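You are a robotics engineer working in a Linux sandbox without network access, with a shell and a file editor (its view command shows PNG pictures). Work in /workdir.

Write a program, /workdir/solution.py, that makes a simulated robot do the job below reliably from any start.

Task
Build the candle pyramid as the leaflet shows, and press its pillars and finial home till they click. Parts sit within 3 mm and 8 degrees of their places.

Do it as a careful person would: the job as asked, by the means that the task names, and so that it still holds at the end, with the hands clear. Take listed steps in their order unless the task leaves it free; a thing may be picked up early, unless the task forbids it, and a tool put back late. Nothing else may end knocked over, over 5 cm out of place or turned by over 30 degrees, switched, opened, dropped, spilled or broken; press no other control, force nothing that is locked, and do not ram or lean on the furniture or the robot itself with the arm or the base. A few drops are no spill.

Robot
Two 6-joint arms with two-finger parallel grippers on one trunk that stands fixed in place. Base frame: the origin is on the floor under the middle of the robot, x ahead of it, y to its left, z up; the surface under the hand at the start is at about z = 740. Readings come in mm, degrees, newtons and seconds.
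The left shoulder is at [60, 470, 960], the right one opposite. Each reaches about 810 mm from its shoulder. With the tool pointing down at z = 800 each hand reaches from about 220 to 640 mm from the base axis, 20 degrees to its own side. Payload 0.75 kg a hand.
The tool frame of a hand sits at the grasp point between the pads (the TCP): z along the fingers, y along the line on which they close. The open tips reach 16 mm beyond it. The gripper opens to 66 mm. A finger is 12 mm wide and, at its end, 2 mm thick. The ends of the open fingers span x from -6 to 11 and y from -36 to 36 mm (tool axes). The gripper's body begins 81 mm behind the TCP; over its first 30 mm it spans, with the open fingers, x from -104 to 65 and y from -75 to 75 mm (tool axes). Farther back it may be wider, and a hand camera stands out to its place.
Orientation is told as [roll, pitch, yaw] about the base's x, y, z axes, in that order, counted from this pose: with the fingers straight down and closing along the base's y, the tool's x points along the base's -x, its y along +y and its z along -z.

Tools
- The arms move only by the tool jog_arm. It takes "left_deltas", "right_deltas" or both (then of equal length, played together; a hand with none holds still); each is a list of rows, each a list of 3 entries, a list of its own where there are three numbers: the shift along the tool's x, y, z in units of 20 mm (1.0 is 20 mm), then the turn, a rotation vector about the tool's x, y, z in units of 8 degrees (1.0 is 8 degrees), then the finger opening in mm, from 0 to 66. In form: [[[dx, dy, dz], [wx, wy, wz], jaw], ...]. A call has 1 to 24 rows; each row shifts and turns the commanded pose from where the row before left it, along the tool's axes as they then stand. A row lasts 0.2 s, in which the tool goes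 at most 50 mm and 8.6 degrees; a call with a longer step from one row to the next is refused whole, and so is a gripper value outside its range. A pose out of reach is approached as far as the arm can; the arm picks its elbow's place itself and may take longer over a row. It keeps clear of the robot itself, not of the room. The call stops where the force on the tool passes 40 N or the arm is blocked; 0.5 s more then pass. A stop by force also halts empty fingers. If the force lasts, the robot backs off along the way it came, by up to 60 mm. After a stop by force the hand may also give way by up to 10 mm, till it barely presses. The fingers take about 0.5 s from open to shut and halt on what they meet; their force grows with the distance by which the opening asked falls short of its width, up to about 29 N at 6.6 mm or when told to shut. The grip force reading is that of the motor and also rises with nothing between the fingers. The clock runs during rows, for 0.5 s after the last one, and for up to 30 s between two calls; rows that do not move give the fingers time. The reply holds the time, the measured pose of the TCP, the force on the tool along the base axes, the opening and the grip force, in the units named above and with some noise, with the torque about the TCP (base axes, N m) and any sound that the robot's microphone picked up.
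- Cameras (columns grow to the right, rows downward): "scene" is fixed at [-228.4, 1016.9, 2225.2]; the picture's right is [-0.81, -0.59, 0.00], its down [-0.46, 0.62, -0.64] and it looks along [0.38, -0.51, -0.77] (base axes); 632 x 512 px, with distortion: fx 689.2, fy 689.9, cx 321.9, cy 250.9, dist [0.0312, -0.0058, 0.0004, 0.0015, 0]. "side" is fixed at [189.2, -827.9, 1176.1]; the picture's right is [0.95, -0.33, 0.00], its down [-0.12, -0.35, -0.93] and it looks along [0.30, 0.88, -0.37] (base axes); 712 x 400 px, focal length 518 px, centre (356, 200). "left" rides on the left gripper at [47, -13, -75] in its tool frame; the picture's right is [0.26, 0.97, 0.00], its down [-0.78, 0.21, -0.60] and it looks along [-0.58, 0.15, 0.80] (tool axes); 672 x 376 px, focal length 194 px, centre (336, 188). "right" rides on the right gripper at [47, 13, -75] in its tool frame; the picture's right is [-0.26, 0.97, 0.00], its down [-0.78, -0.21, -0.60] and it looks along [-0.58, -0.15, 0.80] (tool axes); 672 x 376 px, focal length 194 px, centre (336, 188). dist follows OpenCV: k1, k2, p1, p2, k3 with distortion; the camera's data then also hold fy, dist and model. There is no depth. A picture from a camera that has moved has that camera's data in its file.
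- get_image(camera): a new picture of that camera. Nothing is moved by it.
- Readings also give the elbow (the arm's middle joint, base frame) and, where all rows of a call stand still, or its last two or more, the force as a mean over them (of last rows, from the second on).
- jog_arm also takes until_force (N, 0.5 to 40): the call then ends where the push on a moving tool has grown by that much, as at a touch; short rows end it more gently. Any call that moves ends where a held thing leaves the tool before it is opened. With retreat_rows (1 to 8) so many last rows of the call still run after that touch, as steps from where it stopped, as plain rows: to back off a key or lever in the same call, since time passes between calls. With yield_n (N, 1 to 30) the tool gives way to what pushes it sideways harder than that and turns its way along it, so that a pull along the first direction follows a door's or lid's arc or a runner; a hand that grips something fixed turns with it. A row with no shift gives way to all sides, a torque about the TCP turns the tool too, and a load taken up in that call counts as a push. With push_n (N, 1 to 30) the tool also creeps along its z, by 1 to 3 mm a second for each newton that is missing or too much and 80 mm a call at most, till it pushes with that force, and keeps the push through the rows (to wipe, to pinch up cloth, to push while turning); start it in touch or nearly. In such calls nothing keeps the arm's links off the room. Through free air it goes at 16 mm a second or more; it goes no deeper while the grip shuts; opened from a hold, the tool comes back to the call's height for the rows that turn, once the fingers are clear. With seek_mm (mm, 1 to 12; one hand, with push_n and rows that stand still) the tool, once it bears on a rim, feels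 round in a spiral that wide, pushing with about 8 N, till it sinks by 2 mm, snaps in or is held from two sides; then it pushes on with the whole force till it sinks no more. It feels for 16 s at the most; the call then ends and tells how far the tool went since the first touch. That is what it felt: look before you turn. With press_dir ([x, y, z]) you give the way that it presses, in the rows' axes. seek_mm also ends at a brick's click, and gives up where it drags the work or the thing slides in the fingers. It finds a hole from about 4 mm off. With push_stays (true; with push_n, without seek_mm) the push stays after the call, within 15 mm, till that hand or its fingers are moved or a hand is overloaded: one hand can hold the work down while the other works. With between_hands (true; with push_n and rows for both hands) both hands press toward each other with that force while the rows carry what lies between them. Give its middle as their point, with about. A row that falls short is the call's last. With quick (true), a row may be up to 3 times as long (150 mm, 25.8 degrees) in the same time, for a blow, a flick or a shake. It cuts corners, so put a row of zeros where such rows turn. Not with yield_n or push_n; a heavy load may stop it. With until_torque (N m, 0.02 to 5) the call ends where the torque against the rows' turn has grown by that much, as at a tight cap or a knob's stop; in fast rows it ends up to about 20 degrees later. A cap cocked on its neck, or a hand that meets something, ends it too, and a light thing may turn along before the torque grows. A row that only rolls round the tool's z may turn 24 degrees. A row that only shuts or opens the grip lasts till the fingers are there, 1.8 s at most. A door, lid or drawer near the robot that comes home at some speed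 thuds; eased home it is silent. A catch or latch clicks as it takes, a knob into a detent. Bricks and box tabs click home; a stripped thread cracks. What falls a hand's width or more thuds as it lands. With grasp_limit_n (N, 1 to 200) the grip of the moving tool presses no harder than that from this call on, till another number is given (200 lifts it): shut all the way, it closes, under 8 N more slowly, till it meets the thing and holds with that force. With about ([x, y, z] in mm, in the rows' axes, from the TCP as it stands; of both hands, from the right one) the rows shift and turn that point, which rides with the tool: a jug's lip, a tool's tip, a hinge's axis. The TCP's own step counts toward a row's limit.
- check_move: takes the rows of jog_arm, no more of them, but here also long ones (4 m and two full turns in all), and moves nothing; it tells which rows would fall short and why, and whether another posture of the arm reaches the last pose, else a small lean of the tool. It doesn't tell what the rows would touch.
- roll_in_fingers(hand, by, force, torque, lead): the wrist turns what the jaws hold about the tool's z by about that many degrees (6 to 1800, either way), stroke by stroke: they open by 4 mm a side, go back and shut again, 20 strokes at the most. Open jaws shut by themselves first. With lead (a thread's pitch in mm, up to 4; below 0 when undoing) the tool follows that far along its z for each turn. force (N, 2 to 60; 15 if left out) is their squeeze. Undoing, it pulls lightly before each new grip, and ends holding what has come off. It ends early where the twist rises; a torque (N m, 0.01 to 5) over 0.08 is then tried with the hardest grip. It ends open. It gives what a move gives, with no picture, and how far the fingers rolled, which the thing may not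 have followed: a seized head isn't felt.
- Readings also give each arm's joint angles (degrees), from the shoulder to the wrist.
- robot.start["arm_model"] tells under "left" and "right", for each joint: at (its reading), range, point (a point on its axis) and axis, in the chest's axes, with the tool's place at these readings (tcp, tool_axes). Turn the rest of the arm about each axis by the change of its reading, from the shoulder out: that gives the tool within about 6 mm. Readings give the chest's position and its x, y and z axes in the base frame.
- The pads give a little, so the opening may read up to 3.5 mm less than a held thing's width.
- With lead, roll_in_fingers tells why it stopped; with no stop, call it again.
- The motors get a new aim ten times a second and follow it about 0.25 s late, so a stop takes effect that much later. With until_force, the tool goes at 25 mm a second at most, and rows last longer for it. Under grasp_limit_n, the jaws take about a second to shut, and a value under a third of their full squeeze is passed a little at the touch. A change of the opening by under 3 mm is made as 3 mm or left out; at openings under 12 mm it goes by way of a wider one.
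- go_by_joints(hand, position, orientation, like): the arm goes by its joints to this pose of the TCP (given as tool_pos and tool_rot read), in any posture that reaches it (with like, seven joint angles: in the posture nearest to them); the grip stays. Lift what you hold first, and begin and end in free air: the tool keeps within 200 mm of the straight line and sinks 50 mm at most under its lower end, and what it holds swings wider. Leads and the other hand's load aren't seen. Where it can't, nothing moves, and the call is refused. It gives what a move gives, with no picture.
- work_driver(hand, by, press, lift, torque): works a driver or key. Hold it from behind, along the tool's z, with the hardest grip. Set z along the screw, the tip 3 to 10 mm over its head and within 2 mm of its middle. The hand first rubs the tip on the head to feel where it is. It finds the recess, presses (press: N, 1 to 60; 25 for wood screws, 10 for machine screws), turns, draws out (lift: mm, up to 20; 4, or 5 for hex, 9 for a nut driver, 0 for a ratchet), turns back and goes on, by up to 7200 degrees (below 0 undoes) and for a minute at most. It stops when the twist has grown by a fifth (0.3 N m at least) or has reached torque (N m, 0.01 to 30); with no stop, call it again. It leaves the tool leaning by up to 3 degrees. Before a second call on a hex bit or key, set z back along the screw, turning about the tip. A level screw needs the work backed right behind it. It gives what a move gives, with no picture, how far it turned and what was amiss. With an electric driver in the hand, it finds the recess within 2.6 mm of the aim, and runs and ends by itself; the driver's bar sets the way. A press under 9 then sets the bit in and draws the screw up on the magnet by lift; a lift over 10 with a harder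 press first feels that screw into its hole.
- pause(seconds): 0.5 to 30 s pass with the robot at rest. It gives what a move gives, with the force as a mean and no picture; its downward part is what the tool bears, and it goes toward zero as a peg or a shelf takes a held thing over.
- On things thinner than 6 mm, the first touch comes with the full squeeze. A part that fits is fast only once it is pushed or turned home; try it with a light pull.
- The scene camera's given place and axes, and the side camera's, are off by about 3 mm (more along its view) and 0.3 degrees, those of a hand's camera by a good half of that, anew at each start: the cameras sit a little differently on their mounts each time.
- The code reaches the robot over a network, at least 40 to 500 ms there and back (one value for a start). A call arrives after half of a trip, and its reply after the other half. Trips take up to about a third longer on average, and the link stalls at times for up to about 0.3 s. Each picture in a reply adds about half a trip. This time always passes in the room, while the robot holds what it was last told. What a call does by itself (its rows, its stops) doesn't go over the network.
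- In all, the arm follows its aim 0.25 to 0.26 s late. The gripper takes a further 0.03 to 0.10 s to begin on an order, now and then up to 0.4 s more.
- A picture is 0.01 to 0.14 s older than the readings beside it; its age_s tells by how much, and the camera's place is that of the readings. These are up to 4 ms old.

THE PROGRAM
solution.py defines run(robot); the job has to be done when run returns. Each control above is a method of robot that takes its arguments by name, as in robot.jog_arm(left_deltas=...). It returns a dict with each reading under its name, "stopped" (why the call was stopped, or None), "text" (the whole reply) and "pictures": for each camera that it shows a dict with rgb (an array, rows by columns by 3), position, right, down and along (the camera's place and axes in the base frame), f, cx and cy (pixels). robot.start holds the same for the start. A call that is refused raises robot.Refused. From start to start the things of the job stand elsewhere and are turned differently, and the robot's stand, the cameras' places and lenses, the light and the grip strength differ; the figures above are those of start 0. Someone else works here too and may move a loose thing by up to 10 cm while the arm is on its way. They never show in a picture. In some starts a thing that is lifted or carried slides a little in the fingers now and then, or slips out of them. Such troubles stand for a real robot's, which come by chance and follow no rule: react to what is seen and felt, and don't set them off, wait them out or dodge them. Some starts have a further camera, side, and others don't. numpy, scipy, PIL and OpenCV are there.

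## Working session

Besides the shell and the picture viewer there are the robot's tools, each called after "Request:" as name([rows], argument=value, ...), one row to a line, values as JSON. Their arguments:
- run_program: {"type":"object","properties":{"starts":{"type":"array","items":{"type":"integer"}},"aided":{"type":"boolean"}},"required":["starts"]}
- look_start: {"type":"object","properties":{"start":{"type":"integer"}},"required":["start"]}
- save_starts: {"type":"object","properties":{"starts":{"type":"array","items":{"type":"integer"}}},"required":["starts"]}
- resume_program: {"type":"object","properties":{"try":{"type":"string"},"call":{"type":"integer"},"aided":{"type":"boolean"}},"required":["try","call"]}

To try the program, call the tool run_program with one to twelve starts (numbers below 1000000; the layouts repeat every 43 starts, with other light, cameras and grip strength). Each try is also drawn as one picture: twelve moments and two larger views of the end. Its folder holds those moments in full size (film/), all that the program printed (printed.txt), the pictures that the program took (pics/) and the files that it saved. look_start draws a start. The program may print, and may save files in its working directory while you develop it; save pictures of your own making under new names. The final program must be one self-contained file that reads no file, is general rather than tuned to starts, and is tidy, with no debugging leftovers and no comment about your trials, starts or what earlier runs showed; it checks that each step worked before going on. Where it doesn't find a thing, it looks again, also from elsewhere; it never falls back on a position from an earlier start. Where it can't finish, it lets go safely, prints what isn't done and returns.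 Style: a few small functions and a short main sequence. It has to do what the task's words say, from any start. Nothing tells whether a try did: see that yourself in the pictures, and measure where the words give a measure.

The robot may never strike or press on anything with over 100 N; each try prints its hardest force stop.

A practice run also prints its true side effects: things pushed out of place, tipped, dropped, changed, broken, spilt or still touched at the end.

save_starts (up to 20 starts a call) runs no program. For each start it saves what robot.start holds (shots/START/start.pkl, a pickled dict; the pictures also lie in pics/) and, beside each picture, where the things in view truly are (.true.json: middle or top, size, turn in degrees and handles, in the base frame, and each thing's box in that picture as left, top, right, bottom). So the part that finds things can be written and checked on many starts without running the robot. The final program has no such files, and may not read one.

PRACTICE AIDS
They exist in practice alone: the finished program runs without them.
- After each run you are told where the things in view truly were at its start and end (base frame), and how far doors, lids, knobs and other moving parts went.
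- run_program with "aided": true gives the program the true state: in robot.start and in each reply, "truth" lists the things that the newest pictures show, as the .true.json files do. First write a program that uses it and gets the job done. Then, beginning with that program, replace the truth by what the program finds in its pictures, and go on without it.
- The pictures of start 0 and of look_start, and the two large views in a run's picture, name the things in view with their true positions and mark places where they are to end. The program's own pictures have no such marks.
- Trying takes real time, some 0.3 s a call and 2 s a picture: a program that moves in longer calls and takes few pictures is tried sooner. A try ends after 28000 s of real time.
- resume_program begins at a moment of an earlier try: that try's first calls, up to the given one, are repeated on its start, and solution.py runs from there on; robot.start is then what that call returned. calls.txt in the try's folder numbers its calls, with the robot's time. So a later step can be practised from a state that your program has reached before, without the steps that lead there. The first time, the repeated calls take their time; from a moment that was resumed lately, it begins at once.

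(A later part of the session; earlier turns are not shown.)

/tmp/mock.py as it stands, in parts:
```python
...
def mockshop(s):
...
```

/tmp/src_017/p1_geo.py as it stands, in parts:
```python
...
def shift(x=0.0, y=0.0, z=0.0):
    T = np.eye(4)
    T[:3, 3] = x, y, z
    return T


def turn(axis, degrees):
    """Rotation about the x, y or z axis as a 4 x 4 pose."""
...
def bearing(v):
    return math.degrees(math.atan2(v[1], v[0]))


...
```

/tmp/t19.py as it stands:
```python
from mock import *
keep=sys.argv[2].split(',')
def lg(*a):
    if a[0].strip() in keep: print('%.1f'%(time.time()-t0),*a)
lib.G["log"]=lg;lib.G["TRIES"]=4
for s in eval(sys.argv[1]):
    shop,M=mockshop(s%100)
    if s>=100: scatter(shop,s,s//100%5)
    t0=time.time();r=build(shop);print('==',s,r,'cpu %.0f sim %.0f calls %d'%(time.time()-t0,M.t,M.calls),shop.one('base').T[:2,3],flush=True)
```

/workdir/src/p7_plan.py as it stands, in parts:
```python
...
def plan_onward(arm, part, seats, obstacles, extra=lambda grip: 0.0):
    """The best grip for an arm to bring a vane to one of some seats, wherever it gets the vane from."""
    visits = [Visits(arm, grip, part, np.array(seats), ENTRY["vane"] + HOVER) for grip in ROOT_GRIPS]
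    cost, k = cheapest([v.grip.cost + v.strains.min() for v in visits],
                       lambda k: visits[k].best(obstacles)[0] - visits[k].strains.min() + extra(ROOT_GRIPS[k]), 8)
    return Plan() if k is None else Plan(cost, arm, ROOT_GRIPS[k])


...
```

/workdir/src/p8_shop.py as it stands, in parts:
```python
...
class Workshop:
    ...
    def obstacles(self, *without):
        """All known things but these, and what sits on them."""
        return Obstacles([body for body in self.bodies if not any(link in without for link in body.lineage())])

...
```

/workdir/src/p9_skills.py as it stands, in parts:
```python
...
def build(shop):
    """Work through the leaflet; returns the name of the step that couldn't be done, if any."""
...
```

```bash
cd /tmp; export OMP_NUM_THREADS=1 OPENBLAS_NUM_THREADS=1; cat t14.py; cat /workdir/lib.py; cat t64.py; time python3 t19.py "[2]" "TROUBLE,rotor,handier,stand up,PASS,aside,onward,PLAN vane,carry,meeting" 2>&1 | cut -c1-220 | tail -60
```

```text
from t1 import *
import lib
class Replay:
    def __init__(s,run):
        s.start,S=survey_data(run);s.S=list(S);s.first=True
    def jog_arm(s,**k):
        h='left' if 'left_deltas' in k else 'right'
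        return s.S[0][1] if s.S[0][0]==h else s.start|dict(stopped=None,text='')
    def get_image(s,camera): return dict(pictures={camera:s.S.pop(0)[2]})
def shop_of(s,run=None):
    shop=Workshop(Replay(run or f'009_start{s}'));shop.survey((0,0,0,0,0));return shop
if __name__=='__main__':
  DEV['quiet']=True
  for s in eval(sys.argv[1]):
    t0=time.time();shop=shop_of(s);o=[]
    for b in shop.bodies:
        if b.parent is None and b.kind in LOOSE_KINDS:
            tr=[x for x in truth(s) if x['name'].endswith(b.kind)];e=min([np.linalg.norm(x['centre'][:2]-b.middle[:2]) for x in tr]+[99])
            o.append('%s e%.0f'%(b.kind[:4],e)+(' %s'%b.T[2,:3].round(2) if b.kind=='vane' else ' t%.0f'%angle_between(b.T[:3,2],UP)))
    print(s,'%.1fs'%(time.time()-t0),[b.kind for b in shop.missing],*o)
    for a in shop.arms:a.robot=None
    pickle.dump(shop,open(f'/tmp/shop{s}.pkl','wb'))
import re,copy,collections,contextlib,math,numpy as np,cv2,json,os,itertools,functools,glob
from scipy.spatial.transform import Rotation
from scipy.spatial import cKDTree
cv2.setNumThreads(1)
G=globals()
def src(n): return open(os.environ.get('SRC','/workdir/src')+'/'+n).read()
def _ex(n): exec(compile(src(n).replace('~','') if n.endswith('txt') else src(n),'/workdir/src/'+n,'exec'),G)
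for n in ('p1_geo.py','p2_shapes.py','p3_parts.txt'): _ex(n)
SOLIDS['other finger']=mirrored(SOLIDS['finger'])
SHAPES={k:Shape(v) for k,v in SOLIDS.items()}
PIXEL_OFFSET=0.5
RGB=np.array([(150,172,150),(85,45,25),(205,175,105),(205,195,150),(200,195,188),(160,30,25),(25,80,35),(170,120,30),(45,30,15),(22,22,20)],float)
LIGHTNESS=np.r_[np.log(RGB.mean(1)),5.0]
COLOURS=json.load(open('/workdir/colours.json'))
for n in sorted(os.listdir(os.environ.get('SRC','/workdir/src'))):
    if n>'p3z' and n.endswith('.py'): _ex(n)
COLOUR_FIT=colour_table()
if "lenient_table" in G: LENIENT_FIT=lenient_table()
DEV=dict(R=None,quiet=False)
def log(*a):
    R=DEV['R']
    if R: R.pr(*a)
    elif not DEV['quiet']: print(*a)
def dev_look(shop,arm,view,doubted):
    R=DEV['R']
    if R:
        R.note(what='look',side=arm.side,T=view.T.copy(),gain=arm.gain,bodies=[(b.kind,b.T.copy(),view.scores.get(b),b is arm.held) for b in shop.bodies+arm.fingers],q=arm.q.copy(),tool=arm.tool.T.copy())
        d=[(b.kind,int(view.scores[b][0]),round(float(view.scores[b][1]),2)) for b in doubted if 'finger' not in b.kind]
        if d: R.pr('   doubted',*d)
np.set_printoptions(precision=2,suppress=True,linewidth=200,legacy='1.25')
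import pickle
def dev_follow(arm,error,heading,free):
    R=DEV['R']
    if R:
        R.note(what='go',side=arm.side,error=error,q=arm.q.copy(),aim=arm.aim.copy(),heading=heading,trim=arm.trim.copy(),free=free,held=arm.held and arm.held.kind)
        if free and (arm.astray or abs(error).max()>1.5): R.pr('  astray',error)
def dev_step(shop,name):
    R=DEV['R'];log('STEP',name)
    if R:
        for a in shop.arms:a.robot=None
        pickle.dump(shop,open(f'ck{R.n}.pkl','wb'))
        for a in shop.arms:a.robot=R
from mock import *
for g in BLADE_GRIPS:
    if g.square and g.cost<.5:
        print((g.T@g.pads)[:3,3],g.T[:3,2],g.T[:3,0],[round(hands_apart(g.held,g.opening,o)) for o in ROOT_GRIPS[::3]])
print(len(passing_grips()))
1.2   carry 0 [56. 50. 64.  2. 43.  9.]
1.7   carry 0 [57. 49. 62.  6. 42.  2.]
3.1   carry 0 [55. 42. 75.  5. 40.  4.]
4.0   carry 0 [53. 54. 49.  3. 57.  9.]
7.5   carry 3 [62. 38. 83. -4. 36. 23.]
8.5   carry 1 [51. 39. 81.  2. 41. 10.]
9.3   carry 0 [51. 58. 48.  5. 43.  4.]
10.0   carry 0 [59. 59. 44.  6. 45.  2.]
10.7   carry 1 [62. 44. 63.  1. 45. 11.]
11.7   carry 0 [49. 42. 66.  3. 44.  7.]
12.3   carry 0 [-51.  34.  75.   3.  54. -15.]
13.5   carry 0 [55. 39. 63.  7. 51. -0.]
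14.0   carry 0 [-44.  40.  58. -18.  82. -80.]
16.4 PLAN vane left 2.18 [ 6.  0. 12.] [ 0.17 -0.   -0.98] [  4.  45.  74. -14.  59. 100.]
16.5   carry 1 [-50.  36.  60.  -2.  72.   3.]
18.4 PLAN vane left 2.46 [ 6.  0. 12.] [ 0.1  -0.   -0.99] [  3.  37.  90. -10.  51.  97.]
18.5   carry 2 [ -50.   38.   57.    4.   86. -117.]
19.8 PLAN vane left 2.63 [ 6.  0. 12.] [ 0.1  -0.   -0.99] [  3.  30. 103. -11.  45.  99.]
20.0   carry 3 [-51.  38.  57.  -7.  86. 123.]
21.0 PLAN vane left 3.05 [10.  0. 12.] [ 0.03 -0.   -1.  ] [  0.  24. 115.  -5.  39.  93.]
21.2   carry 0 [-52.  42.  50.  -3.  85.  61.]
21.7 PLAN vane left 3.15 [10.  0. 12.] [ 0.03 -0.   -1.  ] [ -0.  18. 126.  -6.  33.  93.]
21.9   carry 0 [-48.  42.  49.  -0.  86. -55.]
22.1 PLAN vane None inf
25.6 PASS inf None
32.8   handier vane 16 of 24 0.6 inf None
35.2   handier vane 24 of 24 0.6 inf None
37.0   handier vane 1 of 24 0.6 8.9 10
37.2   carry 49 [-16.  28. 112.  -2.  38. -14.]
37.5 PLAN vane None inf
37.9 PASS 5.21 ('left', 10, array([-0. , -1.5, -9. ]), array([-0.71, -0.  , -0.71]), 3)
38.1   onward inf None
38.1   carry 9 [-24.  30. 111.  13.  46.   2.]
38.3 PLAN vane None inf
38.7 PASS 1.05 ('left', 1.6, array([66.  , -4.65,  7.21]), array([-0.56,  0.3 , -0.77]), 3)
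38.9   onward inf None
38.9   carry 11 [  9.  37. 106. -36.  66.  61.]
39.1 PLAN vane None inf
39.5 PASS 0.75 ('left', 1.6, array([66.  , -4.65,  7.21]), array([-0.3 , -0.56, -0.77]), 3)
39.7   onward inf None
39.7   carry 20 [  7.  46.  85. -54.  52.  26.]
== 2 vane 6 cpu 40 sim 624 calls 303 [401.94  53.94]
real	0m41.425s
user	0m41.026s
sys	0m0.231s
```

```bash
cd /tmp; export OMP_NUM_THREADS=1 OPENBLAS_NUM_THREADS=1; cat > t65.py <<'E'
from mock import *
lib.G['log']=lambda *a:None
class Stop(Exception): pass
def tv(shop,vanes):
    hub=shop.one('hub');v=vanes[0]
    print('base',shop.one('base').T[:2,3],'hub',hub.T[:3,3])
    for arm in shop.arms:
        row=[]
        for h in range(0,360,20):
            seat=shift(*hub.T[:3,3])@turn('z',h)@SEATS['vane'][1][0]
            seat=shift(*hub.T[:3,3])@turn('z',h-bearing(SEATS['vane'][1][0][:3,0]))@SEATS['vane'][1][0]
            p=plan_onward(arm,v,[seat],shop.obstacles(v))
            row.append('%d:%.1f'%(h,p.cost))
        print(arm.side,*row)
    raise Stop
lib.G['take_vane']=tv
for s in eval(sys.argv[1]):
    shop,M=mockshop(s)
    try: build(shop)
    except Stop: pass
E
time python3 t65.py "[2,1,22,35,14]"
```

```text
base [401.94  53.94] hub [401.94  53.94 899.6 ]
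right 0:3.9 20:2.6 40:2.5 60:2.5 80:2.6 100:2.7 120:inf 140:inf 160:inf 180:inf 200:inf 220:inf 240:inf 260:inf 280:inf 300:inf 320:inf 340:inf
left 0:1.7 20:1.8 40:1.9 60:2.0 80:2.1 100:2.7 120:4.6 140:inf 160:2.9 180:2.1 200:2.0 220:1.9 240:1.8 260:1.8 280:1.7 300:1.7 320:1.7 340:1.7
base [413.93 -23.95] hub [413.93 -23.95 899.6 ]
right 0:2.1 20:1.9 40:1.8 60:1.9 80:1.9 100:1.9 120:2.4 140:3.3 160:2.5 180:2.3 200:2.8 220:inf 240:inf 260:2.8 280:2.3 300:2.4 320:3.5 340:2.2
left 0:2.7 20:inf 40:inf 60:inf 80:inf 100:4.0 120:inf 140:4.6 160:3.7 180:inf 200:inf 220:inf 240:3.4 260:2.6 280:2.5 300:2.5 320:2.6 340:2.7
base [467.89  24.1 ] hub [467.89  24.1  899.6 ]
right 0:inf 20:2.7 40:2.5 60:2.5 80:2.7 100:5.2 120:inf 140:inf 160:inf 180:inf 200:inf 220:inf 240:inf 260:inf 280:inf 300:inf 320:inf 340:inf
left 0:2.6 20:3.6 40:inf 60:inf 80:inf 100:3.7 120:4.9 140:inf 160:3.8 180:inf 200:inf 220:inf 240:inf 260:2.7 280:2.6 300:2.2 320:2.5 340:2.6
base [354.02  78.  ] hub [354.02  78.   899.6 ]
right 0:inf 20:2.6 40:2.5 60:2.5 80:2.5 100:2.6 120:3.9 140:inf 160:inf 180:inf 200:inf 220:inf 240:inf 260:inf 280:inf 300:inf 320:inf 340:inf
left 0:1.8 20:1.8 40:1.9 60:2.0 80:2.2 100:3.0 120:inf 140:4.2 160:2.6 180:2.1 200:2.0 220:1.8 240:1.8 260:1.7 280:1.7 300:1.7 320:1.7 340:1.7
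base [408.03  66.02] hub [408.03  66.02 899.6 ]
right 0:inf 20:2.9 40:2.6 60:2.5 80:2.6 100:3.4 120:inf 140:inf 160:inf 180:inf 200:inf 220:inf 240:inf 260:inf 280:inf 300:inf 320:inf 340:inf
left 0:1.7 20:1.8 40:1.9 60:2.0 80:2.1 100:2.7 120:4.4 140:inf 160:2.9 180:2.1 200:2.0 220:1.9 240:1.8 260:1.8 280:1.7 300:1.6 320:1.7 340:1.8
real	1m15.578s
user	1m13.476s
sys	0m0.198s
```

```bash
cd /tmp; export OMP_NUM_THREADS=1 OPENBLAS_NUM_THREADS=1; cat ed.py; python3 t64.py | head -70
```

```text
def sub(p,*pairs):
    p='/workdir/src/'+p;s=open(p).read()
    for a,b in pairs:
        assert s.count(a)==1,(p,a,s.count(a))
        s=s.replace(a,b)
    open(p,'w').write(s)
def between(p,a,b,new):
    p='/workdir/src/'+p;s=open(p).read();i=s.index(a);j=s.index(b,i) if b else len(s)
    open(p,'w').write(s[:i]+new+s[j:])
[50.    4.65 14.79] [-0.21 -0.76 -0.62] [-0.98  0.16  0.13] [-17, -16, -6, 7, -18, -16, -10, 4]
[50.    4.65 14.79] [ 0.   -0.77 -0.63] [-1. -0. -0.] [-19, -17, -17, -7, -19, -17, -18, -9]
[50.    4.65 14.79] [ 0.21 -0.76 -0.62] [-0.98 -0.16 -0.13] [-19, -19, -19, -18, -19, -19, -19, -19]
[50.    4.65 14.79] [ 0.41 -0.71 -0.58] [-0.91 -0.32 -0.26] [-19, -19, -19, -19, -20, -19, -19, -19]
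[50.    4.65 14.79] [ 0.59 -0.63 -0.51] [-0.81 -0.46 -0.37] [-20, -21, -19, -19, -23, -22, -19, -19]
[50.    4.65 14.79] [ 0.21 -0.76 -0.62] [0.98 0.16 0.13] [-19, -19, -17, -18, -19, -19, -19, -18]
[50.    4.65 14.79] [-0.   -0.77 -0.63] [ 1. -0.  0.] [-19, -16, -10, -14, -19, -19, -10, -14]
[50.    4.65 14.79] [-0.21 -0.76 -0.62] [ 0.98 -0.16 -0.13] [-19, -7, 1, 1, -19, -6, 1, 1]
[50.    4.65 14.79] [-0.41 -0.71 -0.58] [ 0.91 -0.32 -0.26] [-17, -7, 1, 12, -15, -7, 1, 10]
[50.    4.65 14.79] [-0.59 -0.63 -0.51] [ 0.81 -0.46 -0.37] [-16, -7, 2, 25, -16, -7, 2, 24]
[50.   -4.65  7.21] [-0.21  0.76  0.62] [-0.98 -0.16 -0.13] [25, 25, 25, 25, 22, 25, 25, 24]
[50.   -4.65  7.21] [0.   0.77 0.63] [-1.  0.  0.] [23, 25, 25, 25, 20, 22, 23, 22]
[50.   -4.65  7.21] [0.21 0.76 0.62] [-0.98  0.16  0.13] [18, 21, 23, 22, 16, 18, 19, 20]
[50.   -4.65  7.21] [0.41 0.71 0.58] [-0.91  0.32  0.26] [14, 17, 19, 18, 13, 15, 15, 17]
[50.   -4.65  7.21] [0.59 0.63 0.51] [-0.81  0.46  0.37] [10, 13, 14, 15, 9, 11, 12, 12]
[50.   -4.65  7.21] [0.21 0.76 0.62] [ 0.98 -0.16 -0.13] [17, 19, 20, 21, 15, 17, 19, 18]
[50.   -4.65  7.21] [-0.    0.77  0.63] [ 1.  0. -0.] [21, 23, 25, 25, 19, 21, 22, 21]
[50.   -4.65  7.21] [-0.21  0.76  0.62] [0.98 0.16 0.13] [25, 25, 25, 25, 22, 25, 25, 24]
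[50.   -4.65  7.21] [-0.41  0.71  0.58] [0.91 0.32 0.26] [25, 25, 25, 25, 23, 25, 25, 25]
[50.   -4.65  7.21] [-0.59  0.63  0.51] [0.81 0.46 0.37] [25, 25, 25, 25, 23, 25, 25, 25]
[66.    4.65 14.79] [-0.21 -0.76 -0.62] [-0.98  0.16  0.13] [-17, -11, 1, 12, -17, -13, 1, 11]
[66.    4.65 14.79] [ 0.   -0.77 -0.63] [-1. -0. -0.] [-18, -15, -10, 5, -19, -16, -13, 2]
[66.    4.65 14.79] [ 0.21 -0.76 -0.62] [-0.98 -0.16 -0.13] [-19, -17, -19, -12, -19, -19, -18, -14]
[66.    4.65 14.79] [ 0.41 -0.71 -0.58] [-0.91 -0.32 -0.26] [-19, -19, -19, -16, -19, -19, -19, -18]
[66.    4.65 14.79] [ 0.59 -0.63 -0.51] [-0.81 -0.46 -0.37] [-22, -19, -19, -19, -23, -19, -19, -19]
[66.    4.65 14.79] [ 0.21 -0.76 -0.62] [0.98 0.16 0.13] [-19, -19, -13, -17, -19, -19, -16, -17]
[66.    4.65 14.79] [-0.   -0.77 -0.63] [ 1. -0.  0.] [-19, -10, -13, -14, -19, -11, -14, -14]
[66.    4.65 14.79] [-0.21 -0.76 -0.62] [ 0.98 -0.16 -0.13] [-13, -7, 1, 1, -13, -7, 1, 1]
[66.    4.65 14.79] [-0.41 -0.71 -0.58] [ 0.91 -0.32 -0.26] [-16, -7, 2, 20, -17, -7, 2, 18]
[66.    4.65 14.79] [-0.59 -0.63 -0.51] [ 0.81 -0.46 -0.37] [-17, -8, 11, 25, -16, -7, 9, 25]
[66.   -4.65  7.21] [-0.21  0.76  0.62] [-0.98 -0.16 -0.13] [25, 25, 25, 25, 25, 25, 25, 25]
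[66.   -4.65  7.21] [0.   0.77 0.63] [-1.  0.  0.] [25, 25, 25, 25, 25, 25, 25, 25]
[66.   -4.65  7.21] [0.21 0.76 0.62] [-0.98  0.16  0.13] [25, 25, 25, 25, 25, 25, 25, 25]
[66.   -4.65  7.21] [0.41 0.71 0.58] [-0.91  0.32  0.26] [24, 25, 25, 25, 23, 25, 25, 25]
[66.   -4.65  7.21] [0.59 0.63 0.51] [-0.81  0.46  0.37] [18, 22, 22, 19, 17, 19, 20, 19]
[66.   -4.65  7.21] [0.21 0.76 0.62] [ 0.98 -0.16 -0.13] [25, 25, 25, 25, 24, 25, 25, 25]
[66.   -4.65  7.21] [-0.    0.77  0.63] [ 1.  0. -0.] [25, 25, 25, 25, 25, 25, 25, 25]
[66.   -4.65  7.21] [-0.21  0.76  0.62] [0.98 0.16 0.13] [25, 25, 25, 25, 25, 25, 25, 25]
[66.   -4.65  7.21] [-0.41  0.71  0.58] [0.91 0.32 0.26] [25, 25, 25, 25, 25, 25, 25, 25]
[66.   -4.65  7.21] [-0.59  0.63  0.51] [0.81 0.46 0.37] [25, 25, 25, 25, 25, 25, 25, 25]
331
```

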